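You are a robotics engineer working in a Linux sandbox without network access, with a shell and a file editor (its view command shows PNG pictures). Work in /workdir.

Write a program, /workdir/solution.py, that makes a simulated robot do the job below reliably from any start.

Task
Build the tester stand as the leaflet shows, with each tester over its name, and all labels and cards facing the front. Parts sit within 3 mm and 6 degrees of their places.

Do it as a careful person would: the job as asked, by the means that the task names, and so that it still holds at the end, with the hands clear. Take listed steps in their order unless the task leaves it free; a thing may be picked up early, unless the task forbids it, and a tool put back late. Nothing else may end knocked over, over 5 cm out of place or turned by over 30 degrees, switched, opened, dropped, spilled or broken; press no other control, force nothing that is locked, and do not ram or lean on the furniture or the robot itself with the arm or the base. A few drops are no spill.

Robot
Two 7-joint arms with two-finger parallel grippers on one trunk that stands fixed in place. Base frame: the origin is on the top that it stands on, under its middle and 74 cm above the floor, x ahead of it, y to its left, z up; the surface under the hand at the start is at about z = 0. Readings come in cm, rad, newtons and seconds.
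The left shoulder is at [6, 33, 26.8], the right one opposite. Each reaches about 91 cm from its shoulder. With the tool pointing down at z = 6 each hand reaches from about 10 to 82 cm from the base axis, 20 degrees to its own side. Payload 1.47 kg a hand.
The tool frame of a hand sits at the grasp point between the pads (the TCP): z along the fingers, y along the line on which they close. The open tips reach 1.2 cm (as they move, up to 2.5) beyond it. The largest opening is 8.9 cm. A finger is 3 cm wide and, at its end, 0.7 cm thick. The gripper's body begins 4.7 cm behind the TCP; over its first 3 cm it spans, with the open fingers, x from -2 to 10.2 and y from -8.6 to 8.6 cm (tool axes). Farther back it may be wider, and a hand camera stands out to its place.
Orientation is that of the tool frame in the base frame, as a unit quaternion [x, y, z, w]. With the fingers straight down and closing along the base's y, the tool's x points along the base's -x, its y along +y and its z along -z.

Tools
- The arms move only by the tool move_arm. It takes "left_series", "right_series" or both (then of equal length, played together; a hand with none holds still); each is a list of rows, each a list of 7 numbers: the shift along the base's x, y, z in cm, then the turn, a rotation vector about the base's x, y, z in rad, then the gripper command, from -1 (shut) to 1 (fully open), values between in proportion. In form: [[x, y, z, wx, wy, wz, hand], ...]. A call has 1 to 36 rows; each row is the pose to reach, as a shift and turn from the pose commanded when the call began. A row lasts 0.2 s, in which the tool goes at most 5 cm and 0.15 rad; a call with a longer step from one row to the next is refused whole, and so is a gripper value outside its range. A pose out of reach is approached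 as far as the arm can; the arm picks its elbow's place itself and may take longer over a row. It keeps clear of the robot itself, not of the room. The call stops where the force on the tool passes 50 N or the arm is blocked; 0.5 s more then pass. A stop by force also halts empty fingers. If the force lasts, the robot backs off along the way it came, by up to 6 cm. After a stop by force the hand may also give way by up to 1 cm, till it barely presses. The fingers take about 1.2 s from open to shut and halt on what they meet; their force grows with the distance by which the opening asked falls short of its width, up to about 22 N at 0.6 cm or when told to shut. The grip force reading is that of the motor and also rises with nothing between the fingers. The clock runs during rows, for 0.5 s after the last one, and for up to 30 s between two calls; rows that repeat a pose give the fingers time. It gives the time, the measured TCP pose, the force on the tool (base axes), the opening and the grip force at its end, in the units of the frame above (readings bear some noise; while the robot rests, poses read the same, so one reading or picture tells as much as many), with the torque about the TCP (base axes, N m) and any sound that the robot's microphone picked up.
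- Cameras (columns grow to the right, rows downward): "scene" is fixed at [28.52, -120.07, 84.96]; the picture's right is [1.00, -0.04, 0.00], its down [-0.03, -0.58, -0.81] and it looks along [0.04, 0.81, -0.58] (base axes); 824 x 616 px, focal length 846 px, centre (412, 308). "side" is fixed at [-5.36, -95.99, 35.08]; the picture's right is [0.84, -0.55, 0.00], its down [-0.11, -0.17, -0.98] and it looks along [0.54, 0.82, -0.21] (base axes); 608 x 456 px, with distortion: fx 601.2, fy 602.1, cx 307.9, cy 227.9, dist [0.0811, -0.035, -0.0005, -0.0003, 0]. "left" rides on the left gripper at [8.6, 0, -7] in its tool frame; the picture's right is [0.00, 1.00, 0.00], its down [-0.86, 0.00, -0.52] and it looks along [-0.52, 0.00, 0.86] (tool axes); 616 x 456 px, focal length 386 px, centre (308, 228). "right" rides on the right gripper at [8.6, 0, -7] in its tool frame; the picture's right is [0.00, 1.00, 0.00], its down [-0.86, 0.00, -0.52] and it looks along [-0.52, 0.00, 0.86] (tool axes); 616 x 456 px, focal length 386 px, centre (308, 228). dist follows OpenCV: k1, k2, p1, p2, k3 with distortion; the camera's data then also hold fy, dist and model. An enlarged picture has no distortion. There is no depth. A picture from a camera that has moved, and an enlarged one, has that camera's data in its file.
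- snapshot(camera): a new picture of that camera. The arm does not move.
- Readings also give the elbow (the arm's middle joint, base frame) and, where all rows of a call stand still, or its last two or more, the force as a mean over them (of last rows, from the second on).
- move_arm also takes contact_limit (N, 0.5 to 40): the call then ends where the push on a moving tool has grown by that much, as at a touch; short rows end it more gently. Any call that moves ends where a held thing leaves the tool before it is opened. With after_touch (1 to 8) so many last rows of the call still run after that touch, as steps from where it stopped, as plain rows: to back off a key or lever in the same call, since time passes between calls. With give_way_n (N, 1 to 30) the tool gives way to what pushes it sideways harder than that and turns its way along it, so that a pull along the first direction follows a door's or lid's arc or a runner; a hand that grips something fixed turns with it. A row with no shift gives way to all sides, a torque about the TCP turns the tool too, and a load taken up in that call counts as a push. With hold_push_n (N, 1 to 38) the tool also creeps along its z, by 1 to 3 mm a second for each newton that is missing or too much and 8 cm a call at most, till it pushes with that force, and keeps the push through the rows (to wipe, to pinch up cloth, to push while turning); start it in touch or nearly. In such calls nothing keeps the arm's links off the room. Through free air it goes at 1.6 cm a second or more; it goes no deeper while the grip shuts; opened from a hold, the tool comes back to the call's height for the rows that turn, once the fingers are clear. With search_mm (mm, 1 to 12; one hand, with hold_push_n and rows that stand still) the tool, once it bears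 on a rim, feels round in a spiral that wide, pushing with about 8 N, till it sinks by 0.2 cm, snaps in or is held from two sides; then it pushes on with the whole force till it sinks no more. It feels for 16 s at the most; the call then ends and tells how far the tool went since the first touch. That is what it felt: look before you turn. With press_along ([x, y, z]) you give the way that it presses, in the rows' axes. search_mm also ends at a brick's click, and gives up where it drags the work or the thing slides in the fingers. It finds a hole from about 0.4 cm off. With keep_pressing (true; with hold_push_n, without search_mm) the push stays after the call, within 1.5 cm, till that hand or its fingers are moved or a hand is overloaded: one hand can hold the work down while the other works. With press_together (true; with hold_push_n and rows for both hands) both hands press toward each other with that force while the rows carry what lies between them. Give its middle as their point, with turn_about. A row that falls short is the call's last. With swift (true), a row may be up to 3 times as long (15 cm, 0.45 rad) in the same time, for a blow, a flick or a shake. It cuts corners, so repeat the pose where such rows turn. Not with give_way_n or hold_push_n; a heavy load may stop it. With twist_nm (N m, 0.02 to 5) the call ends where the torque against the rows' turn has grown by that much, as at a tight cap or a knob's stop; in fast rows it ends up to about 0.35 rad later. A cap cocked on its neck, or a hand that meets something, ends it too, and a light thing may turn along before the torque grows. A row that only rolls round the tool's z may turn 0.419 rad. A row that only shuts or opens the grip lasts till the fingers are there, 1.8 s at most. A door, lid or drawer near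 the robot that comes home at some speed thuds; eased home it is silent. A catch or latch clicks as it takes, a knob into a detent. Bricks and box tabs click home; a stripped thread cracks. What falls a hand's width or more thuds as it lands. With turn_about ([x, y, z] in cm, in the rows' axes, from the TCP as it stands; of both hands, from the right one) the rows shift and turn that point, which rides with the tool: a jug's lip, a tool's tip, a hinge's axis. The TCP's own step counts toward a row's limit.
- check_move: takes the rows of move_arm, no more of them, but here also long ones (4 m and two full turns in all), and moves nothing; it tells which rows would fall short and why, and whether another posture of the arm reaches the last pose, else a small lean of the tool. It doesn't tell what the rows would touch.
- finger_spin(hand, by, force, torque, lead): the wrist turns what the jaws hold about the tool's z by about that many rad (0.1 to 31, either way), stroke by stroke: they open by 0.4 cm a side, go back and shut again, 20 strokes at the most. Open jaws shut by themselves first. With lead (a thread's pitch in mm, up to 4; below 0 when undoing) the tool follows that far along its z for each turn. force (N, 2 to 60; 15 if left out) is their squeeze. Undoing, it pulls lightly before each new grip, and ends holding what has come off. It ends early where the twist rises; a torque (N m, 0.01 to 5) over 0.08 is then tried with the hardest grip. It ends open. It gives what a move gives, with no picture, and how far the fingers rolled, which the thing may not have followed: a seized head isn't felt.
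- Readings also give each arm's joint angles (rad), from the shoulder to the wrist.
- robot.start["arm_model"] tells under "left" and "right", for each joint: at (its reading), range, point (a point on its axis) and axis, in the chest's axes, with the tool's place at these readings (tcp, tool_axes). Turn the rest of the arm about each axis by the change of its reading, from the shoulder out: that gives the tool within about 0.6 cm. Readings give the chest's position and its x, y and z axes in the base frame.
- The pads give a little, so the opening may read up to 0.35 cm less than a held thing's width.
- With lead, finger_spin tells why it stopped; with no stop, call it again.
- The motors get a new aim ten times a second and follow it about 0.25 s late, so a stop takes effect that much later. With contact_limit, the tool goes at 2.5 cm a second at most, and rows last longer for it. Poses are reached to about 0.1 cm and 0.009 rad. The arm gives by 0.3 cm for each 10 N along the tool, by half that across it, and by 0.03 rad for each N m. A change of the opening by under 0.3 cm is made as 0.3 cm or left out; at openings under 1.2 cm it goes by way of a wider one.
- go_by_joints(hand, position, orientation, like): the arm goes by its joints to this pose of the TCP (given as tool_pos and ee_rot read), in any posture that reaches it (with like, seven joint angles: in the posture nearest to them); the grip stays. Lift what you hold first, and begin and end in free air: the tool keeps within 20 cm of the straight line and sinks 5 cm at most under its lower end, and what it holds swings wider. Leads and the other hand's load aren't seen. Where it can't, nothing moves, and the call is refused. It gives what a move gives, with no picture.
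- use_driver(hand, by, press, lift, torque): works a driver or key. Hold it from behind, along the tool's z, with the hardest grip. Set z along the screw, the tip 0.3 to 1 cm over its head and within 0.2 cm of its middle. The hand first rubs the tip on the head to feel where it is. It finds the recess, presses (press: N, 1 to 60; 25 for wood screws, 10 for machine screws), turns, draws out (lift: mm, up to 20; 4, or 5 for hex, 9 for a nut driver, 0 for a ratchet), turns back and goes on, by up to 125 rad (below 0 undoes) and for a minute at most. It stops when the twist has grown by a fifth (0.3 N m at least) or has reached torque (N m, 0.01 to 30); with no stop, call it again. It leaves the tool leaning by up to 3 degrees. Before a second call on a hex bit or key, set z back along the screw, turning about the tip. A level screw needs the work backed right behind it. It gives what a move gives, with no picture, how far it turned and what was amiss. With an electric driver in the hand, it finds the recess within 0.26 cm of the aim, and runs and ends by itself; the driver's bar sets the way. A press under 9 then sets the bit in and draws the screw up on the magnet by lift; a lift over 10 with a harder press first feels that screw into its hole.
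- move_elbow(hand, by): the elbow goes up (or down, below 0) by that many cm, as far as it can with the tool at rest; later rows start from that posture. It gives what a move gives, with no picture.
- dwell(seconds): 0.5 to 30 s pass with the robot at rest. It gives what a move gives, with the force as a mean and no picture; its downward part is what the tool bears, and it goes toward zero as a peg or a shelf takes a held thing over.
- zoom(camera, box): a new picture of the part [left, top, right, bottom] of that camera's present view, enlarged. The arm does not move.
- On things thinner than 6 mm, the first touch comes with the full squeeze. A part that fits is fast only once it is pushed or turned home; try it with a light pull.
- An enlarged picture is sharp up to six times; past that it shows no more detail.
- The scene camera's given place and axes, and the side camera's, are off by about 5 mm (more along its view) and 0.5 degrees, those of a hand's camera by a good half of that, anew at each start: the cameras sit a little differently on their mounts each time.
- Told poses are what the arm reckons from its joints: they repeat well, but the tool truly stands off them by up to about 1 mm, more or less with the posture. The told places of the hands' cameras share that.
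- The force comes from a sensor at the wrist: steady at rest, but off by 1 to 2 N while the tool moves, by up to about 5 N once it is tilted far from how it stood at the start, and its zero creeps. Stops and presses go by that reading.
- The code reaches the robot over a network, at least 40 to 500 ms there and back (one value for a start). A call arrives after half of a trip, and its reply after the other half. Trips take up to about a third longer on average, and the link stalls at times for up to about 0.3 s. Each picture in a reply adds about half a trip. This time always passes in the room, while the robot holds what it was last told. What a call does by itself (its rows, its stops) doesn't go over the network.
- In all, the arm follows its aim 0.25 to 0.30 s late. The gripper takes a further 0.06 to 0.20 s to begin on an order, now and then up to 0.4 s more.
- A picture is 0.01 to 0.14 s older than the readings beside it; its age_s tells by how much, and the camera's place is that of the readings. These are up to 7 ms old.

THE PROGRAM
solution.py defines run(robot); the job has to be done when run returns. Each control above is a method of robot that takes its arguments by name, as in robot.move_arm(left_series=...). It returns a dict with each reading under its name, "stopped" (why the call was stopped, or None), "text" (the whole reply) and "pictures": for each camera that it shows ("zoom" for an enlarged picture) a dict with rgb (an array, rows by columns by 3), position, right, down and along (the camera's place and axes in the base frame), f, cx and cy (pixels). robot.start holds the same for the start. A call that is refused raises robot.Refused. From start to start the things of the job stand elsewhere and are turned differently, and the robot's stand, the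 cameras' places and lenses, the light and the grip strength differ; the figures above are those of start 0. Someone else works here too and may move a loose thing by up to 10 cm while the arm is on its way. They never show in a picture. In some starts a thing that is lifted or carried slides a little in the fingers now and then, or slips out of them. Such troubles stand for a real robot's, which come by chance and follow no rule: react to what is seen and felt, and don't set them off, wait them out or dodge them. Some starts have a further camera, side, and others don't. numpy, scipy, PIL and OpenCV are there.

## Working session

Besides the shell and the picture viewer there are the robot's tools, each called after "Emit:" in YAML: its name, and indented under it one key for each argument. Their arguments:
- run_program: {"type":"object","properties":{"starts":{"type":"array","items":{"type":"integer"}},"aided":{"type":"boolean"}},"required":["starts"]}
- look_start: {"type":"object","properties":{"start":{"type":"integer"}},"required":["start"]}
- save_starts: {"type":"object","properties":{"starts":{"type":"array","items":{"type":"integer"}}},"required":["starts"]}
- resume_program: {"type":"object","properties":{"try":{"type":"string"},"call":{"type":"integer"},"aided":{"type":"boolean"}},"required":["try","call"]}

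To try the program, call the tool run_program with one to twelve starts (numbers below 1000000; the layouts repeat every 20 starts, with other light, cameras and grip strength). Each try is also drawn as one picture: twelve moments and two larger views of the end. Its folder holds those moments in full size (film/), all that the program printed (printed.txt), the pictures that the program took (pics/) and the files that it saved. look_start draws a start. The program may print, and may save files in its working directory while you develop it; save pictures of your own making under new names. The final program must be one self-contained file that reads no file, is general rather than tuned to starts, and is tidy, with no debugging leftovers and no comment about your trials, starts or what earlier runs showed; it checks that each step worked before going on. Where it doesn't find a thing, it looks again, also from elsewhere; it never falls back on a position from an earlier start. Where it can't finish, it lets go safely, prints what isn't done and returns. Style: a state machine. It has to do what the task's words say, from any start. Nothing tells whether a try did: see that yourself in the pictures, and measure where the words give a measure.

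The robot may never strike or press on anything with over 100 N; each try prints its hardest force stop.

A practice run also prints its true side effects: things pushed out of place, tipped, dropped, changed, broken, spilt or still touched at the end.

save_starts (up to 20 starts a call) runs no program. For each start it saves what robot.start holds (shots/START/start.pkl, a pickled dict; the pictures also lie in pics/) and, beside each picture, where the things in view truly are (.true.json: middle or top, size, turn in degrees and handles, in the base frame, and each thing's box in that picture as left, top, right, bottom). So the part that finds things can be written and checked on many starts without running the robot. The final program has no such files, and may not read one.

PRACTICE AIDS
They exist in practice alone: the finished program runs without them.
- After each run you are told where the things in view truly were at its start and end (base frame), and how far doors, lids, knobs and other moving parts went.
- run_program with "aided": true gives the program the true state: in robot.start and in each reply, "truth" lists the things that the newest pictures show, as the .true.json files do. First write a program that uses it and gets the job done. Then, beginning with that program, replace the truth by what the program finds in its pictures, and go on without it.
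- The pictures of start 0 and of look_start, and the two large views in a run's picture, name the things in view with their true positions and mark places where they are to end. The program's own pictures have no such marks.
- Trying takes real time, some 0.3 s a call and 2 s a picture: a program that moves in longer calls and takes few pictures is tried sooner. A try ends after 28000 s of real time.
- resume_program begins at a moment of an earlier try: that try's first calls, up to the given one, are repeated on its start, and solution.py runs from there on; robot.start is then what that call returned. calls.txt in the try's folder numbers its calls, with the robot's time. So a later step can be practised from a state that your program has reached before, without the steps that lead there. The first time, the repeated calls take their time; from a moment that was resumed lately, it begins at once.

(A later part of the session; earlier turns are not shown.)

```bash
cd /workdir && cat src/i_move.py src/j_eyes.py
```

```text
# ---------------------------------------------------------------- getting about

LOOK_FLOOR = 20.0


def bearing_merit(target, azimuth, elevation):
    """Rates a camera's place by how nearly it lies in a direction from the target (azimuth 0: in front)."""
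    wanted = carry(spin(EZ, azimuth) @ spin(EY, elevation), -EX)
    return lambda eye: -np.degrees(np.arccos(np.clip(unit(eye - target) @ wanted, -1, 1))) / 15


class Mover:
    """Takes the hands along planned routes, the idle one out of the other's way."""

    def __init__(self, rig, planner):
        self.rig, self.planner = rig, planner
        self.working = None

    def hand(self, side):
        return Thing("hand", gripper_shape(self.rig.width(side), True), self.rig.tool(side))

    def go(self, side, end, load=None, roll=None):
        """Returns whether there was a way, and if a roll is given, one that leaves the wrist so."""
        legs = self.free_route(side, end, load, roll)
        if not legs and self.idles_about(other(side)):
            self.park(other(side))
            legs = self.free_route(side, end, load, roll)
        stopped = legs and self.rig.follow(side, legs, GENTLE if load else BRISK)
        if stopped:
            raise Trouble(f"the {side} hand was stopped on its way: {stopped}")
        return bool(legs)

    def free_route(self, side, end, load, roll):
        for legs, after in self.planner.routes_from_here(side, end, load):
            if (roll is None or abs(after - roll) < 180) and self.passes_other_hand(side, legs, load):
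                if self.rig.reaches(side, legs):
                    return legs
        return None

    def idles_about(self, side):
        return self.working != side and not self.rig.in_home_posture(side)

    def make_room(self, side, legs):
        """Returns whether the working arm can follow the legs, if need be after parking the other one."""
        if self.idles_about(other(side)) and not self.rig.reaches(side, legs):
            self.park(other(side))
        return self.rig.reaches(side, legs)

    def passes_other_hand(self, side, legs, load):
        points = gripper_skin(round(self.rig.width(side), 1), 3.0)
        if load:
            points = np.vstack([points, carry(load.held, load.part.corners)])
        swept = np.vstack([carry(T, points) for leg in legs for T in leg.even(4, 15)])
        hand, room = self.hand(other(side)), 8.0 if self.idles_about(other(side)) else 3.0
        return hand.shape.distance(carry(inverse(hand.T), swept)).min() > room

    def go_home(self, side):
        """Returns whether there was a way."""
        rig, home = self.rig, self.rig.home(side)
        if apart(rig.tool(side), home)[0] < 3:
            return True
        legs = next((legs for legs, _ in self.planner.routes_from_here(side, home) if rig.reaches(side, legs)), None)
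        return bool(legs) and not rig.follow(side, legs)

    def park(self, side):
        """Brings an arm home, if need be after the other one, or else by its joints from high above the work."""
        rig = self.rig
        if not (self.go_home(side) or self.working != other(side) and self.go_home(other(side)) and self.go_home(side)):
            here = rig.tool(side)
            rig.follow(side, [Leg(here, raised(here, max(0.0, 36 - here[2, 3])))])
        if not rig.in_home_posture(side):
            if rig.tool(side)[2, 3] < 28:
                raise Trouble(f"the {side} hand can't rise")
            rig.take_home_posture(side)

    def vantages(self, side, target, distance, merit):
        """Tool poses, well above the work, from which the camera has the target in its middle."""
        planner, found = self.planner, []
        obstacles = planner.kit.obstacles() + [self.hand(other(side))] * (self.working == other(side))
        for yaw, lean in itertools.product(range(-135, 136, 15), (-30, -15, 0, 10, 20, 30)):
            tool = self.rig.viewpoint(side, target, distance, yaw, lean, 4)
            cost = planner.stretch_cost(side, tool) + abs(yaw) / 400
            if cost < np.inf:
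                found.append((cost - merit(carry(tool, self.rig.on_tool[side][:3, 3])), tool))
        for _, tool in sorted(found, key=lambda entry: entry[0]):
            points = carry(tool, gripper_skin(round(self.rig.width(side), 1), 3.0))
            if points[:, 2].min() > LOOK_FLOOR and clearance(points, obstacles, 5.0) > 3.5:
                yield tool

    def look(self, side, target, distance, merit):
        """Brings a camera to the best place that it can reach. Returns whether it reached any."""
        return any(self.go(side, tool) for tool in itertools.islice(self.vantages(side, target, distance, merit), 8))

    def nudge(self, side, target):
        """Corrects the tool's pose finely: a small lift on the way frees the joints of their friction."""
        here = self.rig.tool(side)
        way = Leg(raised(here, 0.3), raised(target, 0.4)).even(1.0, 3)
        stopped = self.rig.play(side, way + [way[-1], raised(target, 0.15), target, target])
        if stopped:
            raise Trouble(f"the {side} hand was stopped in a small move: {stopped}")


# ---------------------------------------------------------------- looking

DOUBTFUL, CLUTTERED, SEEN, FOUND, FAIR, SURE = 0.5, 0.58, 0.65, 0.75, 0.82, 0.9
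MOUNT_ERROR = [0.3, 0.3, 0.6, 0.3, 0.3, 0.3]
ARM_ERROR = [0.05, 0.05, 0.05, 0.07, 0.07, 0.07]
ARMS_APART = [0.1, 0.1, 0.1, 0.12, 0.12, 0.12]
SOCKETED = [0.1, 0.1, 0.04, 0.4, 0.4, 1.0]
STANDING = [1.0, 1.0, 0.04, 0.2, 0.2, 10]
LYING = [1.0, 1.0, 0.06, 1.0, 1.0, 10]
RESTING = [1.0, 1.0, 0.3, 4, 4, 10]
TUMBLED = [0.5, 0.5, 0.5, 8, 8, 8]
STAND_ERROR = [0.3, 0.3, 0.1, 0.15, 0.15, 1.0]
SEAT_PLAY = [0.03, 0.03, 0.02, 0.3, 0.3, 0.5]
SLOT_PLAY, SLOT_LEAN = [0.1, 0.03, 0.02, 1.0, 0.3, 0.5], 4.0
MATE_ERROR = [0.1, 0.1, 0.05, 1.0, 1.0, 1.0]
WIDE, NARROW = (1.0, 0.6, 0.3, 0.15, 0.1), (0.3, 0.15, 0.1)
SAGS = (0.0, 0.5, 1.0, 1.5, 2.0, 2.5)
SWINGS = (-6, 6, -14, 14, -25, 25)


def nearer_first(place):
    return SIDES if place[1] > 0 else SIDES[::-1]


class Eyes:
    """Keeps the poses of the things true to what the hands' cameras show."""

    def __init__(self, rig, kit, mover):
        self.rig, self.kit, self.mover = rig, kit, mover

    def picture(self, side, thing, margin=2.0, error=None):
        return self.rig.close_up(side, carry(thing.T, thing.corners), margin, error)

    def settle(self, thing, views, spread, reaches):
        """Fits a thing to pictures, of which the last is trusted most."""
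        free = {thing: spread, **{view.error: (ARM_ERROR, view.told) for view in views[:-1]}}
        free.update({view.error: (MOUNT_ERROR, view.told) for view in views if view.mount.white is None})
        for view in views:
            view.error.T = np.eye(4)
        fit(views, [thing], free, reaches, self.kit.things(thing))

    def ways_to_rest(self, thing):
        """How a thing may rest near its pose, the most bound first: each a pose and its likely error."""
        ways = [(socket @ spin(EZ, 180 * (socket[:3, 0] @ thing.T[:3, 0] < 0)), SOCKETED)
                for socket in self.kit.sockets(thing) if apart(socket, thing.T)[0] < 1.0 and not thing.fallen]
        about = pose(thing.middle())
        ways.append((self.kit.laid_flat(thing, thing.T), (LYING, about) if thing.fallen else STANDING))
        return ways + [(thing.T, (TUMBLED if thing.fallen else RESTING, about))] * isinstance(thing, Part)

    def best_rest(self, thing, views, rating):
        """Gives a thing the pose nearby that explains the pictures best. Returns its rating."""
        best, kept = 0.0, [(thing, thing.T)]
        for (thing.T, spread), reaches in itertools.product(self.ways_to_rest(thing), (NARROW, WIDE)):
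            self.settle(thing, views, spread, reaches)
            score = rating()
            if score > best + 0.03 and self.kit.has_room(thing):
                best, kept = score, [(holder, holder.T) for holder in (thing, *(view.error for view in views))]
            if best > SURE:
                break
        for holder, T in kept:
            holder.T = T
        return best

    def track(self, side, thing, least=SEEN):
        """Refines a thing's pose from where the hand is. Returns whether it is about where it was thought."""
        view, before, others = self.picture(side, thing), thing.T, self.kit.things(thing)
        for views in [thing.views[-2:] + [view]] + [[view]] * bool(thing.views):
            score = self.best_rest(thing, views, lambda: min(support([v], thing, others) for v in views))
            enough = least if has_colours([view], thing, others) else SURE
            if score > enough and thing.displacement(before, thing.T) < 1.0:
                thing.views = views
                self.kit.follow_stand()
                return True
            thing.T = before
        return False

    def overlook(self, sides, at, azimuth=0.0, elevation=72.0):
        """Brings the camera of one of the sides over a place. Returns that side, or None."""
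        at = np.array([at[0], at[1], 3.0])
        return next((side for side in sides if self.mover.look(side, at, 42, bearing_merit(at, azimuth, elevation))), None)

    def scan(self, sides, at, thing=None):
        """Pictures of a place from three directions, enlarged if they are to show one thing."""
        posted = (self.overlook(sides, at, *bearing) for bearing in ((-55, 58), (55, 58), (0, 72)))
        return [self.picture(side, thing) if thing else self.rig.snapshot(side) for side in posted if side]

    def inspect(self, part):
        """Measures a fallen part closely and tells its pose from those that look like it."""
        views, others, seen = self.scan(nearer_first(part.middle()), part.middle(), part), self.kit.things(part), []
        for part.T in [part.T @ turn for turn in (np.eye(4), *part.lookalikes)]:
            self.best_rest(part, views, lambda: support(views, part, others))
            seen.append((evidence(views, part, others), part.T))
        part.T = max(seen, key=lambda entry: entry[0])[1]
        self.best_rest(part, views, lambda: support(views, part, others))
        part.views = [view for view in views if support([view], part, others) > FOUND]
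        if len(part.views) < 2:
            part.known = False
            raise Trouble(f"it is not clear how the {part.name} lies")

    def weigh(self, thing, views):
        """How well pictures show a thing near its pose, and those that do; in doubt a closer look decides."""
        others, side = self.kit.things(thing), views[-1].side
        views = [view for view in views if not thing.edge_on(view.eye)]
        if not views and self.face(side, thing):
            views = [self.picture(side, thing)]
        score = self.best_rest(thing, views, lambda: support(views, thing, others, least=0.45))
        if score < DOUBTFUL or not has_colours(views, thing, others):
            return 0.0, []
        if score < SURE:
            close = self.picture(side, thing)
            if is_clear(close, thing, others) and not thing.edge_on(close.eye):
                wide, views = views, views + [close]
                score = self.best_rest(thing, views, lambda: np.average(
                    [support(wide, thing, others, least=0.45), support([close], thing, others)], weights=(1, 2)))
        return score, [view for view in views if support([view], thing, others, least=0.45) > FOUND]

    def search(self, thing, views, near):
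        """Looks for a thing in pictures of a place: in its sockets, standing, fallen. Returns whether it is there."""
        kit, before = self.kit, thing.T
        free = [T for T in kit.sockets(thing) if all(apart(T, part.T)[0] > 1 for part in kit.things(thing))]
        best, best_pose, best_views = 0.0, None, []
        upright = FOUND if isinstance(thing, Part) else CLUTTERED
        for tries, least, enough in ((free, SEEN, SEEN), (guesses(views, thing, kit, near, False), upright, SURE),
                                     (guesses(views, thing, kit, near, True), FOUND, SURE)):
            for thing.T in itertools.islice(tries, 8):
                score, showing = self.weigh(thing, views)
                if score > max(best, least):
                    best, best_pose, best_views = score, thing.T, showing
                if best > enough:
                    break
            if best > min(enough, FAIR):
                break
        if best_pose is None:
            thing.T = before
            return False
        thing.T, thing.views, thing.known = best_pose, best_views, True
        if isinstance(thing, Part) and thing.displacement(before, thing.T) > 0.6:
            thing.on_stand = None
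        kit.follow_stand()
        return True

    def has_strayed(self, thing, views):
        """Whether the pictures show the place of a thing well, and show that it is not there."""
        others = self.kit.things(thing)
        clear = [view for view in views if view.mount.white is not None and is_clear(view, thing, others)]
        return bool(clear) and (support(clear, thing, others, 0.3) < 0.45 or not has_colours(clear, thing, others))

    def take_stock(self, sides, at, *but):
        """Looks a place over and finds anew what has strayed there. Returns the pictures."""
        views = self.scan(sides, at)
        for thing in self.kit.things(*but):
            if self.has_strayed(thing, views):
                self.search(thing, views, thing.middle())
        return views

    def hunt(self, thing, near, sides=None):
        """Searches for a thing around a place, and then all over the table."""
        thing.known = False
        everywhere = [np.array([27.0, y, 0]) for y in (-28, 0, 28)]
        for place in [near] + sorted(everywhere, key=lambda place: abs(place[1] - near[1])):
            views = self.take_stock(sides or nearer_first(place), place)
            if views and self.search(thing, views, place):
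                return views
        raise Trouble(f"the {thing.name} is not to be seen")

    def find(self, thing, sides=None):
        """Finds a thing where it was, or else wherever it is."""
        near = thing.middle() if thing.known else self.kit.likely_place(thing)
        side = thing.known and self.overlook(sides or nearer_first(near), near)
        if not (side and self.track(side, thing)):
            self.hunt(thing, near, sides)

    def find_scenery(self):
        """Finds what stands behind the work, so that the hands may go nearer to it."""
        for thing in self.kit.scenery:
            if not thing.known:
                place = self.kit.likely_place(thing)
                views = self.scan(nearer_first(place), place)
                if views:
                    self.search(thing, views, place)

    def calibrate(self, side):
        """Finds how a camera sits on its hand, from views of the stand from several sides."""
        stand, mount, views = self.kit.stand, self.rig.mount[side], []
        middle = carry(stand.T, EZ * STAND_TOP)
        for azimuth, elevation, distance in ((0, 82, 34), (-75, 58, 35), (0, 50, 38), (75, 58, 35)):
            if self.mover.look(side, middle, distance, bearing_merit(middle, azimuth, elevation)):
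                views.append(self.picture(side, stand, 1.5))
        for errors, reaches in (({}, WIDE), ({view.error: (ARM_ERROR, view.told) for view in views}, NARROW[1:])):
            stand.T = levelled(stand.T, 0.0)
            fit(views, [stand], {stand: [1.0, 1.0, 0.03, 0.02, 0.02, 3.0], mount: MOUNT_ERROR, **errors}, reaches)
        if len(views) < 3 or min(support([view], stand) for view in views) < SEEN:
            return False
        plain = carry(stand.T, list(itertools.product((-7, -4, 4, 7), (-3, 3), [STAND_TOP])))
        mount.white = np.median(np.vstack([sample(view.rgb, view.project(plain)[0]) for view in views]), axis=0)
        stand.views = []
        return True

    def face(self, side, part):
        """Brings a camera to where it sees one of a part's two faces well. Returns whether it could."""
        others = self.kit.things(part)

        def merit(eye):
            ray = unit(carry(inverse(part.T), eye) - EZ * part.height / 2)
            points = carry(part.T, part.label_points(-np.sign(ray[1]), 3))
            hidden = np.any([thing.hides(points.reshape(-1, 3), eye, 0.3) for thing in others], axis=0)
            return 6 * abs(ray[1]) * (1 - 1.5 * hidden.mean())
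        return self.mover.look(side, part.middle(), 38, merit)

    def read_label(self, part):
        """Turns a part's frame so that its front is the printed face. Returns whether it could tell."""
        seen = False
        for side in nearer_first(part.middle()):
            if self.face(side, part) and self.track(side, part):
                seen, printed = True, shows_print(part.views[-1], part, self.kit.things(part))
                if printed is not None:
                    from_front = carry(inverse(part.T), part.views[-1].eye)[1] < 0
                    part.T = part.T @ spin(EZ, 0 if printed == from_front else 180)
                    return True
        if not seen:
            part.known = False
            raise Trouble(f"the {part.name} is not seen from its face")
        return False

    def watch_seat(self, watcher, part, azimuth):
        """Brings the free hand's camera to where it sees a part over its seat. Returns whether it could."""
        stand = self.kit.stand
        mouth = carry(stand.T @ part.seat, EZ * (part.depth + 1))
        keys = carry(raised(stand.T @ part.seat, part.depth + 0.3), part.corners[::2] * [1.05, 1.05, 0])
        blockers = self.kit.things(part, stand, *self.kit.posts) + [self.mover.hand(other(watcher))]
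        outward = -np.sign(self.rig.shoulder[watcher][1])
        bearing = bearing_merit(mouth, heading(stand.T) + 90 + outward * (90 - azimuth), 40)

        def merit(eye):
            return bearing(eye) - 4 * np.any([thing.hides(keys, eye, 0.1) for thing in blockers], axis=0).mean()
        return self.mover.look(watcher, mouth, 40, merit)

    def seat_pictures(self, side, part):
        """Pictures of a part and its seat from one place: a wide one and close ones of what has to meet."""
        error, stand = Placed(), self.kit.stand
        mouth = raised(stand.T @ part.seat, part.depth)
        groups = np.split(part.corners[::2], 2 if part is self.kit.header else 1)
        whole = np.vstack([carry(part.T, part.corners), carry(stand.T, stand.corners)])
        return [self.rig.close_up(side, whole, 1.0, error)] + [
            self.rig.close_up(side, np.vstack([carry(part.T, group), carry(mouth, group)]), 3.0, error)
            for group in groups]

    def fit_load(self, tool, load, views):
        """Finds how a part lies in the fingers, where it may have slid. Returns whether it is there."""
        part, others = load.part, self.kit.things(load.part)
        sagged = [raised(tool @ load.gripped, -sag) for sag in SAGS]
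        score = best_fit(views, part, [(*load.pinched(tool, T), NARROW) for T in [tool @ load.held, *sagged]], others, 0.96)
        if score < FAIR:
            tips = tool @ shift(z=finger_tip(load.grasp.width) - 1)
            swung = [tips @ spin(EY, swing) @ inverse(tips) @ T for swing in (0, *SWINGS) for T in sagged[::2]]
            tries = [(*load.pinched(tool, part.T), NARROW[2:])] + [(*load.pinched(tool, T), WIDE[1:]) for T in swung]
            score = best_fit(views, part, tries, others, FAIR)
        if score < SEEN:
            part.T = tool @ load.held
        load.held = inverse(tool) @ part.T
        return score >= SEEN

    def check_load(self, side, load):
        """Looks whether a hand still holds its part, and how."""
        tool = self.rig.tool(side)
        load.part.T = tool @ load.held
        return self.fit_load(tool, load, [self.picture(side, load.part, 3.0)])

    def measure_load(self, side, load, azimuths):
        """Measures a held part against the stand with both hands' cameras. Returns whether both were seen."""
        kit, rig, part, stand = self.kit, self.rig, load.part, self.kit.stand
        tool = rig.tool(side)
        part.T, stand.T = tool @ load.held, levelled(stand.T, 0.0)
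        watched = [view for azimuth in azimuths if self.watch_seat(other(side), part, azimuth)
                   for view in self.seat_pictures(other(side), part)]
        views = watched + self.seat_pictures(side, part)
        free = {stand: STAND_ERROR, **{view.error: (ARMS_APART, view.told) for view in watched}}
        mates = [mate for mate in kit.mates(part) if mate.seated]
        fit(views, [stand], free, WIDE, kit.things(stand))
        kit.follow_stand()
        if support(views, stand, kit.things(stand)) < SEEN:
            raise Trouble("the stand has moved")
        if not self.fit_load(tool, load, views):
            return False
        part.T, free[part] = load.pinched(tool, part.T)
        free.update({mate: MATE_ERROR for mate in mates})
        fit(views, [stand, part, *mates], free, NARROW[1:], kit.things())
        for mate in mates:
            mate.on_stand = inverse(stand.T) @ mate.T
        kit.follow_stand()
        load.held, stand.views = inverse(tool) @ part.T, []
        return True

    def measure_seated(self, parts, views):
        """Measures parts that stand in their seats. Returns those that the pictures show there."""
        kit, stand = self.kit, self.kit.stand
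        fit(views, [stand], {view.error: (ARMS_APART, view.told) for view in views}, NARROW, kit.things(stand))
        return [part for part in parts if self.fit_seated(part, views) > SEEN]

    def fit_seated(self, part, views):
        """Fits a part within the play of its seat, unless the pictures clearly show it elsewhere."""
        seat, others = self.kit.seat_line(part, part.T), self.kit.things(part)
        leans = (0, -SLOT_LEAN, SLOT_LEAN) if part is self.kit.ticket else (0,)
        play = SLOT_PLAY if part is self.kit.ticket else SEAT_PLAY
        snug = best_fit(views, part, [(seat @ spin(EX, lean), play, NARROW) for lean in leans], others, SURE)
        if snug < FAIR:
            in_seat = part.T
            loose = best_fit(views, part, [(seat, RESTING, WIDE)], others, SURE)
            if loose > snug + 0.2:
                return loose
            part.T = in_seat
        return snug

    def front_pictures(self, parts):
        """Pictures of the stand and of parts on it, from the front left and the front right."""
        stand, views = self.kit.stand, []
        middle = carry(stand.T, EZ * 7)
        for side, azimuth in zip(SIDES, (-28, 28)):
            if self.mover.look(side, middle, 44, bearing_merit(middle, heading(stand.T) + 90 + azimuth, 42)):
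                error = Placed()
                views += [self.picture(side, thing, 2.5, error) for thing in (stand, *parts)]
        return views
```

```bash
cd /workdir && cat src/k_job.py
```

```text
# ---------------------------------------------------------------- the job

ROUNDS_PER_PART, RECOVERIES = 16, 24
PLACE_TOLERANCE, TURN_TOLERANCE = 0.3, 6.0
SLACK = 0.05
TOUCH = 4.0
HEAVIEST_PART = 2.5


class Job:
    """The state machine: each state is a method that returns the next one."""

    def __init__(self, robot):
        self.rig, self.kit = Rig(robot), Kit()
        self.planner = Planner(self.rig, self.kit)
        self.mover = Mover(self.rig, self.planner)
        self.eyes = Eyes(self.rig, self.kit, self.mover)
        self.part = self.plan = self.load = None
        self.surveyed, self.front_known, self.tare = False, False, 0.0
        self.rounds = collections.Counter()

    def run(self):
        state = self.survey
        while state:
            try:
                state = state()
            except (Trouble, self.rig.robot.Refused) as trouble:
                print(f"Trouble: {trouble}.")
                state = self.recover

    @property
    def side(self):
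        return self.plan.side

    def spend_round(self, what, limit):
        self.rounds[what] += 1
        return self.rounds[what] <= limit

    def survey(self):
        """Calibrates both cameras on the stand and finds the boards and parts."""
        kit, eyes = self.kit, self.eyes
        for side, board in zip(SIDES, (kit.card_board, kit.tester_board)):
            self.mover.park(other(side))
            for _ in range(3):
                eyes.find(kit.stand, [side])
                if eyes.calibrate(side):
                    break
            else:
                raise Trouble("the stand can't be measured")
            views = eyes.hunt(board, kit.likely_place(board), [side])
            for part in kit.parts:
                if kit.home(part) is board:
                    eyes.search(part, views, board.middle())
        for part in kit.parts:
            if not part.known:
                eyes.find(part)
        self.surveyed = True
        return self.choose

    def choose(self):
        """Takes up the first step of the leaflet that is not done."""
        self.part = next((part for part in self.kit.parts if not part.seated), None)
        if self.part is None:
            return self.review
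        return self.locate if self.spend_round(self.part, ROUNDS_PER_PART) else self.finish

    def locate(self):
        part = self.part
        self.eyes.find(part)
        if part.fallen:
            self.eyes.inspect(part)
        self.front_known = not part.label or self.eyes.read_label(part)
        if self.front_known and self.in_place(part) and self.seat([part], self.eyes.front_pictures([part])):
            return self.choose
        return self.make_plan

    def in_place(self, part):
        distance, angle = min(apart(part.T, self.kit.seat_line(part, seat)) for seat in self.kit.seats(part))
        return distance < PLACE_TOLERANCE and angle < TURN_TOLERANCE

    def seat(self, parts, views):
        """Notes which of the parts the pictures show in place. Returns whether all are."""
        seen = self.eyes.measure_seated(parts, views)
        for part in parts:
            part.on_stand = inverse(self.kit.stand.T) @ part.T if part in seen and self.in_place(part) else None
            if not part.seated:
                print(f"The {part.name} is not seen in its place.")
        return all(part.seated for part in parts)

    def make_plan(self):
        """Chooses the next move; a part whose front can't be told where it is is first set down elsewhere."""
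        for side in SIDES:
            self.mover.park(side)
        plans = self.planner.plans(self.part, self.rounds["relays", self.part])
        plan = next((plan for plan in plans if (self.front_known or not plan.final) and self.planner.workable(plan)), None)
        if plan is None:
            self.eyes.find_scenery()
            raise Trouble(f"no hand can take the {self.part.name}")
        self.plan, self.part, plan.part.T = plan, plan.part, plan.start
        return self.approach

    def hover(self):
        return self.planner.hover(self.part, self.part.T, self.plan.grasp)

    def approach(self):
        """Brings the open hand over the part and makes sure that nothing there was moved meanwhile."""
        part, side, eyes = self.part, self.side, self.eyes
        self.rig.grip(side, self.plan.grasp.approach_opening)
        if not self.mover.go(side, self.hover(), roll=self.plan.roll):
            raise Trouble(f"the way to the {part.name} is barred")
        if not eyes.track(side, part):
            print(f"The {part.name} is not where it was.")
            eyes.hunt(part, part.middle())
            return self.choose
        views = [self.rig.snapshot(side)]
        strays = [thing for thing in self.kit.things(part) if eyes.has_strayed(thing, views)
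                  and thing not in (self.kit.card_board, self.kit.tester_board)]
        if strays and self.spend_round(("strays", part), 1):
            eyes.take_stock(nearer_first(strays[0].middle()), strays[0].middle())
            return self.choose
        return self.drag if isinstance(self.plan.grasp, Touch) else self.take

    def drag(self):
        rig, part, side, plan = self.rig, self.part, self.side, self.plan
        self.mover.nudge(side, self.hover())
        touch = part.T @ plan.grasp.tool
        if rig.feel(side, raised(touch, 0.8), 0.5, TOUCH) or not rig.feel(side, raised(touch, -0.8), 0.1, TOUCH - 1):
            raise Trouble(f"the fingers missed the {part.name}")
        here, move = rig.tool(side), plan.goal @ inverse(plan.start)
        rig.rub(side, move @ here)
        part.T, part.views = rig.tool(side) @ inverse(here) @ part.T, []
        self.rise(side)
        return self.choose

    def take(self):
        rig, part, grasp, side = self.rig, self.part, self.plan.grasp, self.side
        self.mover.nudge(side, self.hover())
        target = part.T @ grasp.entry
        touched = rig.feel(side, target, 0.5, TOUCH + 1)
        if touched and rig.tool(side)[2, 3] > target[2, 3] + 0.4:
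            raise Trouble(f"the fingers met something at the {part.name}")
        if not self.eyes.track(side, part, DOUBTFUL) or apart(target, part.T @ grasp.entry)[0] > 0.6:
            raise Trouble(f"the {part.name} is not between the fingers")
        target = part.T @ grasp.entry
        target[2, 3] = rig.tool(side)[2, 3] + (0.25 if touched else max(-0.1, target[2, 3] - rig.tool(side)[2, 3]))
        if apart(rig.tool(side), target)[0] > 0.08:
            self.mover.nudge(side, target)
        self.tare = rig.weight(side)
        rig.grip(side, 0.0)
        if not self.grips():
            raise Trouble(f"the grip on the {part.name} missed")
        held = inverse(rig.tool(side)) @ part.T @ grasp.entry @ inverse(grasp.tool)
        self.load = Load(part, grasp, held, held, part.T)
        self.mover.working, part.views = side, []
        return self.lift

    def lift(self):
        rig, side = self.rig, self.side
        stopped = rig.feel(side, raised(rig.tool(side), self.planner.lift_height(self.part, self.part.T)), 0.5, 12)
        if stopped:
            raise Trouble(f"lifting the {self.part.name} ended early: {stopped}")
        if rig.weight(side) - self.tare > HEAVIEST_PART:
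            rig.feel(side, self.load.origin @ inverse(self.load.held), 0.2, TOUCH)
            self.let_go()
            raise Trouble(f"the {self.part.name} was caught on something")
        if not self.holds():
            raise Trouble(f"the {self.part.name} did not come up")
        return self.carry

    def grips(self):
        """Whether the shut fingers stand as far apart as the part is wide."""
        wanted = self.plan.grasp.width
        return max(wanted / 2, wanted - 0.6) < self.rig.width(self.side) < wanted + 0.3

    def holds(self):
        return self.grips() and self.eyes.check_load(self.side, self.load)

    def goal(self, height):
        """The tool pose that has the part that high over where it is to go."""
        goal = self.kit.seat_line(self.part, self.plan.goal) if self.plan.final else self.plan.goal
        return raised(goal, height) @ inverse(self.load.held)

    def carry(self):
        if not self.mover.go(self.side, self.goal(CARRY_GAP + self.plan.final * self.part.depth), self.load):
            raise Trouble(f"the way with the {self.part.name} is barred")
        self.part.T = self.rig.tool(self.side) @ self.load.held
        return self.align if self.plan.final else self.set_down

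    def miss(self):
        """How far the part's foot is from lying straight over its mouth."""
        wanted = self.kit.seat_line(self.part, self.plan.goal)
        foot = self.part.corners[::2]
        now = self.rig.tool(self.side) @ self.load.held
        return np.linalg.norm((carry(now, foot) - carry(wanted, foot))[:, :2], axis=1).max()

    def align(self):
        """Measures the part against its seat and corrects till it hangs straight over it."""
        part, side, azimuths = self.part, self.side, [45, 8]
        for round_ in range(5):
            if not (self.eyes.measure_load(side, self.load, azimuths) and self.grips()):
                raise Trouble(f"the {part.name} is not in the hand")
            azimuths.reverse()
            if not self.mover.make_room(side, [Leg(self.rig.tool(side), self.goal(part.drop))]):
                raise Trouble(f"the {side} arm can't bring the {part.name} down to its seat")
            first_miss = self.miss()
            for _ in range(5 if round_ else 2):
                if round_ and self.miss() < SLACK:
                    break
                self.mover.nudge(side, self.goal(part.depth + HOVER_GAP))
            if round_ and first_miss < 3 * SLACK:
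                return self.insert
        raise Trouble(f"the {part.name} does not come to rest over its seat")

    def insert(self):
        """Lowers the part, slowly through the mouth and onto the seat, till it bears."""
        rig, part, side = self.rig, self.part, self.side
        start = rig.tool(side)
        height = start[2, 3] - self.goal(0)[2, 3]
        end = part.drop or -0.3
        heights = [height]
        while heights[-1] > end:
            slow = heights[-1] > part.depth - 0.4 or heights[-1] < 0.8
            heights.append(max(end, heights[-1] - (0.1 if slow else 0.35)))
        rig.play(side, [raised(start, h - height) for h in heights[1:]], contact_limit=TOUCH)
        left = rig.tool(side)[2, 3] - self.goal(0)[2, 3]
        if left < part.drop + 0.25:
            return self.release
        if not self.spend_round(part, ROUNDS_PER_PART):
            raise Trouble(f"the {part.name} does not go in")
        rig.feel(side, start, 0.4, 12)
        return self.align

    def set_down(self):
        rig, side = self.rig, self.side
        if not self.holds():
            raise Trouble(f"the {self.part.name} is not in the hand")
        self.rounds["relays", self.part] += 1
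        self.mover.nudge(side, self.goal(CARRY_GAP))
        rig.feel(side, self.goal(0.6), 0.5, TOUCH)
        rig.feel(side, self.goal(-0.5), 0.1, TOUCH)
        self.let_go()
        self.mover.working = None
        return self.choose

    def let_go(self):
        rig, part, side, grasp = self.rig, self.part, self.side, self.load.grasp
        part.T = rig.tool(side) @ self.load.held
        rig.grip(side, grasp.release_opening)
        self.load = None
        self.rise(side)

    def rise(self, side):
        here = self.rig.tool(side)
        self.rig.feel(side, raised(here, self.hover()[2, 3] - here[2, 3]), 0.5, TOUCH + 2)

    def release(self):
        self.let_go()
        return self.verify

    def verify(self):
        part = self.part
        part.T = self.kit.seat_line(part, self.plan.goal)
        sides = [self.side] + [other(self.side)] * self.eyes.watch_seat(other(self.side), part, 45)
        self.seat([part], [view for side in sides for view in self.eyes.seat_pictures(side, part)])
        self.mover.working = None
        return self.choose

    def review(self):
        """Looks the finished stand over from the front; what is amiss is taken up again."""
        kit = self.kit
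        self.eyes.find(kit.stand)
        views = self.eyes.front_pictures(kit.parts)
        self.seat(kit.parts, views)
        for part, view in zip(itertools.cycle([kit.stand, *kit.parts]), views):
            if part in kit.parts and part.label and shows_print(view, part, kit.things(part)) is False:
                print(f"The {part.name} does not face the front.")
                part.on_stand = None
        done = all(part.seated for part in kit.parts)
        return self.finish if done or not self.spend_round("review", 2) else self.choose

    def recover(self):
        """Goes on with a part that is still held, or else gets the hands clear and looks anew."""
        if not self.spend_round("recover", RECOVERIES):
            return self.finish
        if self.plan:
            self.planner.note_failure(self.plan)
        if self.load and self.holds():
            self.withdraw(self.side)
            self.load.setbacks += 1
            if self.load.setbacks <= 3:
                self.eyes.find(self.kit.stand, [other(self.side)])
                return self.carry
            self.put_back()
        lost, self.load, self.mover.working = self.load, None, None
        for side in SIDES:
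            if self.rig.opening[side] == 0:
                self.rig.grip(side, self.plan.grasp.release_opening)
            self.withdraw(side)
        if lost:
            return self.assess
        return self.choose if self.surveyed else self.survey

    def assess(self):
        """Finds a part that fell, and checks the seated ones, which it may have hit."""
        self.part.known, place = False, self.rig.tool(self.side)[:3, 3]
        self.eyes.find_scenery()
        self.eyes.hunt(self.part, place)
        seated = [part for part in self.kit.parts if part.seated]
        if seated:
            self.seat(seated, self.eyes.front_pictures(seated))
        return self.choose

    def withdraw(self, side):
        here = self.rig.tool(side)
        if here[2, 3] < 22:
            self.rig.feel(side, raised(here, 22 - here[2, 3]), 0.5, 12)

    def put_back(self):
        """Returns a held part to where it was taken from or, failing that, lowers it where it is."""
        with contextlib.suppress(Trouble):
            self.mover.go(self.side, raised(self.load.origin, 4.5) @ inverse(self.load.held), self.load)
        here = self.rig.tool(self.side)
        self.rig.feel(self.side, raised(here, -(here @ self.load.held)[2, 3]), 0.3, TOUCH)
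        self.let_go()

    def finish(self):
        self.mover.working = None
        with contextlib.suppress(Trouble, self.rig.robot.Refused):
            if self.load:
                self.put_back()
            for side in SIDES:
                self.mover.park(side)
        undone = [part.name for part in self.kit.parts if not part.seated]
        print("Not done: " + ", ".join(undone) + "." if undone else "The tester stand is built.")


def run(robot):
    Job(robot).run()
```

```bash
cd /workdir && cat dev/t13.py dev/dbg.py dev/inj.py dev/build.py; cat dev/st.py; diff -r old/src_036 src | wc -l
```

```text
"""t13.py run:call ...: the candidates of a search, offline"""
from lib import *
ims=[];lab=[]
for a in sys.argv[1:]:
    run,n=a.split(':'); run='/workdir/runs/'+run; R=pickle.load(open(run+'/rec.pkl','rb'))
    r=[r for r in R if r['n']==int(n) and r['tag']=='search'][-1]
    kit=rec_kit(r); part=[p for p in kit.parts if p.name==r['things'][0]][0]; part.known=False
    views=[load_view(run,v,False) for v in r['views']]; tr=(views[-1].truth.get(part.name) or [{}])[0]
    print(a,'truth',tr.get('centre'),tr.get('yaw'),tr.get('tilt'))
    eyes=Eyes(None,kit,None); others=kit.things(part); top=(0,None)
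    for name,tries in (('sock',kit.sockets(part)),('up',guesses(views,part,kit,r['near'],False)),('fall',guesses(views,part,kit,r['near'],True))):
        t0=time.time()
        for i,part.T in enumerate(itertools.islice(tries,5)):
            g=part.middle(); s=eyes.best_rest(part,views,lambda:support(views,part,others,least=.45)); c=has_colours(views,part,others)
            print('  ',name,g.round(1),'->',part.middle().round(2),'y%.0f t%.0f'%(heading(part.T),tilt(part.T)),'s %.2f'%s,c,[round(float(support([v],part,others,least=.45)),2) for v in views],[int(part.edge_on(v.eye)) for v in views])
            if c and s>top[0]: top=s,[draw(v,[part],others) for v in views]
        print('   %.0fs'%(time.time()-t0))
    if top[1]: ims+=top[1]; lab+=[a]*len(top[1])
mont(ims,3,'/workdir/v/a.png',lab)
import pickle, time, json
np.set_printoptions(precision=2,suppress=True,linewidth=170)
_LOG=open('log.txt','w')
_ARM=open('arm.txt','w')
def log(*a): print(*a,file=_LOG,flush=True)
def show(T): return '%s y%.1f t%.1f'%(np.round(T[:3,3],2),heading(T),tilt(T))
NAMES={'stand':'tester stand','night lotion':'night lotion tester','foot talc':'foot talc tester','hand lotion':'hand lotion tester','left post':'grooved post','right post':'grooved post'}
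class Proxy:
    def __init__(s,r): s.r=r; s.start=r.start; s.Refused=r.Refused; s.n=0; s.truth={}; s.take(r.start); s.t=0
    def take(s,rep):
        new={}
        for t in rep.get('truth') or []: new.setdefault(t['name'],[]).append(t)
        s.truth.update(new)
    def __getattr__(s,name):
        def call(**k):
            s.n+=1; rep=getattr(s.r,name)(**k); s.take(rep); s.t=rep.get('time_s',s.t)
            for p in (rep.get('pictures') or {}).values(): p['id']='%03d_%s'%(s.n,'zoom' if name=='zoom' else k.get('camera'))
            if name=='check_move' and 'fall short' in rep['text']: log('      #%d short'%s.n,rep['text'][:150])
            if name in('move_arm','go_by_joints','move_elbow'):
                h='left' if 'left_series' in k or k.get('hand')=='left' else 'right'
                print(s.n,name,h,rep[h+'_tool_pos'],'yaw %.0f'%hand_yaw(pose(turn=Rotation.from_quat(rep[h+'_ee_rot']).as_matrix())),'q',np.degrees(rep[h+'_joint angles']).round().astype(int),'elbow',rep[h+'_elbow'],'easy %.0f'%JOB.planner.easy_roll(h,pose(rep[h+'_tool_pos'],Rotation.from_quat(rep[h+'_ee_rot']).as_matrix())),file=_ARM,flush=True)
                if rep['stopped'] or 'contact_limit' in k or 'sound' in rep['text']:
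                    log('      #%d %s %s'%(s.n,name,h),rep[h+'_tool_pos'],'F',rep[h+'_contact_force'],'w',rep[h+'_grip_width'],(rep['stopped'] or '')[:75],{a:b for a,b in rep.items() if 'sound' in a} or '')
            return rep
        return call
def true_of(thing):
    c=PX.truth.get(NAMES.get(thing.name,thing.name))
    return min(c,key=lambda t:np.linalg.norm(np.array(t['centre'])-thing.middle())) if c else None
def versus(thing):
    t=true_of(thing)
    if not t: return ''
    o='err %s'%np.round(thing.middle()-t['centre'],2)
    if t.get('yaw') is not None: o+=' dyaw %.1f'%wrapped(heading(thing.T)-t['yaw'])
    return o+(' ttilt %s'%t['tilt'] if t.get('tilt') else '')
def draw(view,things,others=()):
    im=np.ascontiguousarray((255*(view.rgb[:,:,::-1]/255.)**.8).astype('u1'))
    for t in things:
        m=EdgeMatch(view,t,.15,list(things)+list(others))
        if not len(m.local): continue
        close=(m.belief*(np.abs(m.found)<np.maximum(.05*m.scale,1)[:,None])).max(1)
        for p,c in zip(m.pixels,close): cv2.circle(im,(int(p[0]*8),int(p[1]*8)),8,(0,255,0) if c>.4 else (0,0,255),-1,cv2.LINE_AA,3)
    return im[::-1,::-1].copy()
VIEWS=[]; REC=[]
_vinit=View.__init__
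def _vi(s,picture,*a,**k):
    _vinit(s,picture,*a,**k); s.id=picture.get('id'); s.truth=dict(PX.truth)
    if s.id: VIEWS.append(s)
View.__init__=_vi
def record(tag,things,views):
    kit=JOB.kit
    REC.append(dict(tag=tag,n=PX.n,things=[t.name for t in things],poses={t.name:t.T.copy() for t in kit.things()+kit.known_scenery()+list(things)},
        views=[dict(id=v.id,white=v.mount.white,mount=v.mount.T.copy(),error=v.error.T.copy(),side=v.side,hands=[(h.T,h.shape.boxes[0][0][1]*2,len(h.shape.boxes)) for h in v.limbs[:2]],arms=[a.balls for a in v.limbs[2:]],truth=v.truth) for v in views]))
    del VIEWS[:-26]
    for v in VIEWS: v.blurs.clear()
def wrap(name,things_of):
    f=getattr(Eyes,name)
    def g(s,*a,**k):
        first=PX.n; r=None
        try:
            r=f(s,*a,**k); return r
        finally:
            things=things_of(s,*a); views=a[1] if name=='measure_seated' else [v for v in VIEWS if int(v.id.split('_')[0])>first]
            record(name,things,views)
            for t in things: log('    #%d %s %s %s -> %s'%(PX.n,name,t.name,a[0] if isinstance(a[0],str) else '',r if name!='measure_seated' else t in (r or [])),show(t.T),versus(t),'sup',[round(float(support([v],t,s.kit.things(t))),2) for v in views] if len(views)<10 else round(support(views,t,s.kit.things(t)),2))
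    setattr(Eyes,name,g)
wrap('track',lambda s,side,t,*a:[t]); wrap('calibrate',lambda s,side:[s.kit.stand])
wrap('measure_load',lambda s,side,load,*a:[load.part,s.kit.stand,*s.kit.mates(load.part)]); wrap('measure_seated',lambda s,parts,*a:[*parts,s.kit.stand])
wrap('inspect',lambda s,p:[p]); wrap('check_load',lambda s,side,load:[load.part])
_strayed=Eyes.has_strayed
def _st(s,thing,views):
    r=_strayed(s,thing,views)
    if r: record('strayed',[thing],views); log('    #%d STRAYED'%PX.n,thing.name,versus(thing),[round(float(support([v],thing,s.kit.things(thing),.2)),2) for v in views])
    return r
Eyes.has_strayed=_st
_search=Eyes.search
def _se(s,thing,views,near):
    t0=time.process_time(); r=_search(s,thing,views,near); record('search',[thing],views); REC[-1]['near']=near; REC[-1]['ok']=r
    log('    #%d search %s -> %s'%(PX.n,thing.name,r),show(thing.T),versus(thing),'sup %.2f'%support(views,thing,s.kit.things(thing),least=.45),'cpu %.0f'%(time.process_time()-t0)); return r
Eyes.search=_se
_ink=ink
def ink(view,part,others):
    r=_ink(view,part,others); record('label',[part],[view]); log('    #%d ink'%PX.n,part.name,r and round(float(r),3)); return r
def wrap_state(name):
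    f=getattr(Job,name)
    def g(s,*a):
        log('#%d t=%.0f rt=%.0f %s %s'%(PX.n,PX.t,time.time()-T0,name.upper(),s.part.name if s.part else ''))
        try: r=f(s,*a)
        except Exception as e: log('  TROUBLE',e); raise
        if name=='make_plan':
            p=s.plan; g=p.grasp.tool
            log('  plan',p.side,'cost %.1f w %.1f yaw %.0f>%.0f lean %.0f'%(p.cost,p.grasp.width,hand_yaw(s.part.T@g),hand_yaw(p.goal@g),np.degrees(np.arcsin(-g[2,0]))),'final' if p.final else 'relay '+show(p.goal))
        if name=='take' and s.load: log('  width %.2f'%s.rig.width(s.side),'held-nominal',step_between(inverse(s.load.grasp.tool),s.load.held)*[1,1,1,57,57,57])
        if name=='lift': log('  weight %.1f'%(s.rig.weight(s.side)-s.tare))
        if name=='align' and s.load: log('  miss %.3f'%s.miss(),'held-nominal',step_between(inverse(s.load.grasp.tool),s.load.held)*[1,1,1,57,57,57])
        if name=='insert' and s.load: log('  left %.2f'%(s.rig.tool(s.side)[2,3]-s.goal(0)[2,3]))
        if name=='verify': log('  on stand',step_between(s.part.seat,inverse(s.kit.stand.T)@s.part.T)*[1,1,1,57,57,57])
        if name=='survey': log('  mounts',[step_between(np.eye(4),s.rig.mount[h].T)*[1,1,1,57,57,57] for h in SIDES])
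        return r
    setattr(Job,name,g)
for _n,_f in list(vars(Job).items()):
    if callable(_f) and _f.__code__.co_argcount==1 and _n not in('run','miss','let_go','holds','put_back','hover','grips'): wrap_state(_n)
def run(robot):
    global PX,JOB,T0
    T0=time.time(); PX=Proxy(robot); JOB=Job(PX)
    try: JOB.run()
    finally: pickle.dump(REC,open('rec.pkl','wb')); log('END cpu %.0f rss %.0f MB'%(time.process_time(),__import__('resource').getrusage(0).ru_maxrss/1e3))
# injection harness: DROPS = {part name: count}; PHASES = weights for lift, carry, align
import random
RNG=random.Random(); ARMED=[None]; LEFT=dict(DROPS); SKIPPED=set(); SUM=open('sum.txt','w')
def note(*a): print('#%d'%PX.n,*a,file=SUM,flush=True); log('  ***',*a)
def truth_line(part):
    t=true_of(part); return t and '%s yaw %s tilt %s'%(t['centre'],t.get('yaw'),t.get('tilt'))
def slip(rig,side):
    rig.grip(side,rig.width(side)+1.0); rig.play(side,[rig.tool(side)]*2); rig.grip(side,0.0)
def fire(job,phase):
    if ARMED[0]==phase:
        ARMED[0]=None; LEFT[job.part.name]-=1; job.rounds.clear(); note('DROP',job.part.name,phase); return True
_take=Job.take
def take(s):
    r=_take(s)
    ARMED[0]=RNG.choices(('lift','carry','align'),PHASES)[0] if LEFT.get(s.part.name,0)>0 and s.plan.final else None
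    return r
Job.take=take
_holds=Job.holds
def holds(s):
    if fire(s,'lift'): slip(s.rig,s.side)
    return _holds(s)
Job.holds=holds
_follow=Rig.follow
def follow(rig,side,legs,*a,**k):
    if JOB.load and side==JOB.side and fire(JOB,'carry'):
        poses=[T for leg in legs for T in leg.eased(*GENTLE)]; n=RNG.randrange(1,min(len(poses),RNG.choice((18,18,99)))); first=max(0,n-8)
        if first: rig.play(side,poses[:first])
        rows=rig.rows(side,rig.tool(side),poses[first:n+3])
        for row in rows[n-first:]: row[6]=2*min(OPEN,rig.width(side)+1.5)/OPEN-1
        rig.reply=rig.robot.move_arm(**{side+'_series':rows}); rig.grip(side,0.0)
        return 'injected: the held thing left the tool'
    return _follow(rig,side,legs,*a,**k)
Rig.follow=follow
_measure=Eyes.measure_load
def measure_load(s,side,load,*a):
    if ARMED[0]=='align' and RNG.random()<.7 and fire(JOB,'align'): slip(s.rig,side); raise Trouble('injected: left the tool')
    return _measure(s,side,load,*a)
Eyes.measure_load=measure_load
_plan=Job.make_plan
def make_plan(s):
    r=_plan(s); p=s.plan
    note('plan',s.part.name,truth_line(s.part),type(p.grasp).__name__,p.grasp.play,p.grasp.roll,p.side,'final' if p.final else 'to '+show(p.goal)); return r
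Job.make_plan=make_plan
_recover=Job.recover
def recover(s):
    if time.time()-T0>CAP: note('CAP'); return None
    s.rounds['recover']=0; return _recover(s)
Job.recover=recover
_print=print
def print(*a,**k):
    if 'file' not in k: _print('#%d'%PX.n,*[str(x)[:130] for x in a],file=SUM,flush=True)
    _print(*a,**k)
_choose=Job.choose
def choose(s):
    part=next((p for p in s.kit.parts if not p.seated),None)
    if time.time()-T0>CAP or s.rounds['noplan',part]>=2 or s.rounds[part]>7:
        note('GIVE UP',part and part.name,part and truth_line(part)); return None
    return _choose(s)
Job.choose=choose
_mp=Job.make_plan
def make_plan2(s):
    try: return _mp(s)
    except Trouble: s.rounds['noplan',s.part]+=1; raise
Job.make_plan=make_plan2
"""build.py [tail.py ...]: concatenates src/ (and dev tails) into solution.py"""
import glob,sys,os
os.chdir('/workdir')
s=''.join(open(f).read() for f in sorted(glob.glob('src/*.py')))
for t in sys.argv[1:]:
    s+='\n\n'+(open('dev/'+t).read() if t.endswith('.py') else t)+'\n'
open('solution.py','w').write(s)
compile(s,'solution.py','exec')
print(len(s.splitlines()),'lines')
import glob,re,sys,collections
carries=collections.Counter(); drops=collections.defaultdict(list); slides=collections.defaultdict(list); widths=collections.defaultdict(list)
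for f in sorted(glob.glob('runs/*/log.txt')):
    if int(f[5:8])<int(sys.argv[1]) or glob.glob(f[:-7]+'sum.txt'): continue
    part=None; first=False
    for l in open(f):
        m=re.match(r'#\d+ t=\S+ rt=\S+ (\w+) (.*)',l)
        if m:
            part=m[2].replace('right ','').replace('left ','').strip(); st=m[1]
            if st=='LIFT': carries[part]+=1; first=True
        if l.startswith('  width'): widths[part].append(float(l.split()[1]))
        if 'TROUBLE' in l and 'left the tool' in l: drops[part].append(f[5:-8].replace('_start','/')+st[0]+re.search(r'row (\d+)',l)[1])
        if l.startswith('  miss') and first:
            first=False; v=[float(x) for x in l.split('[')[1].replace(']','').split()]
            if abs(v[2])>.2 or abs(v[0])>.3: slides[part].append('%.1f'%((v[2]**2+v[0]**2)**.5))
for p in carries: print(p,carries[p],'drops',drops[p],'slides',*slides[p]); 
for p in ('price ticket','header card'): print(p,sorted(widths[p]))
155
```

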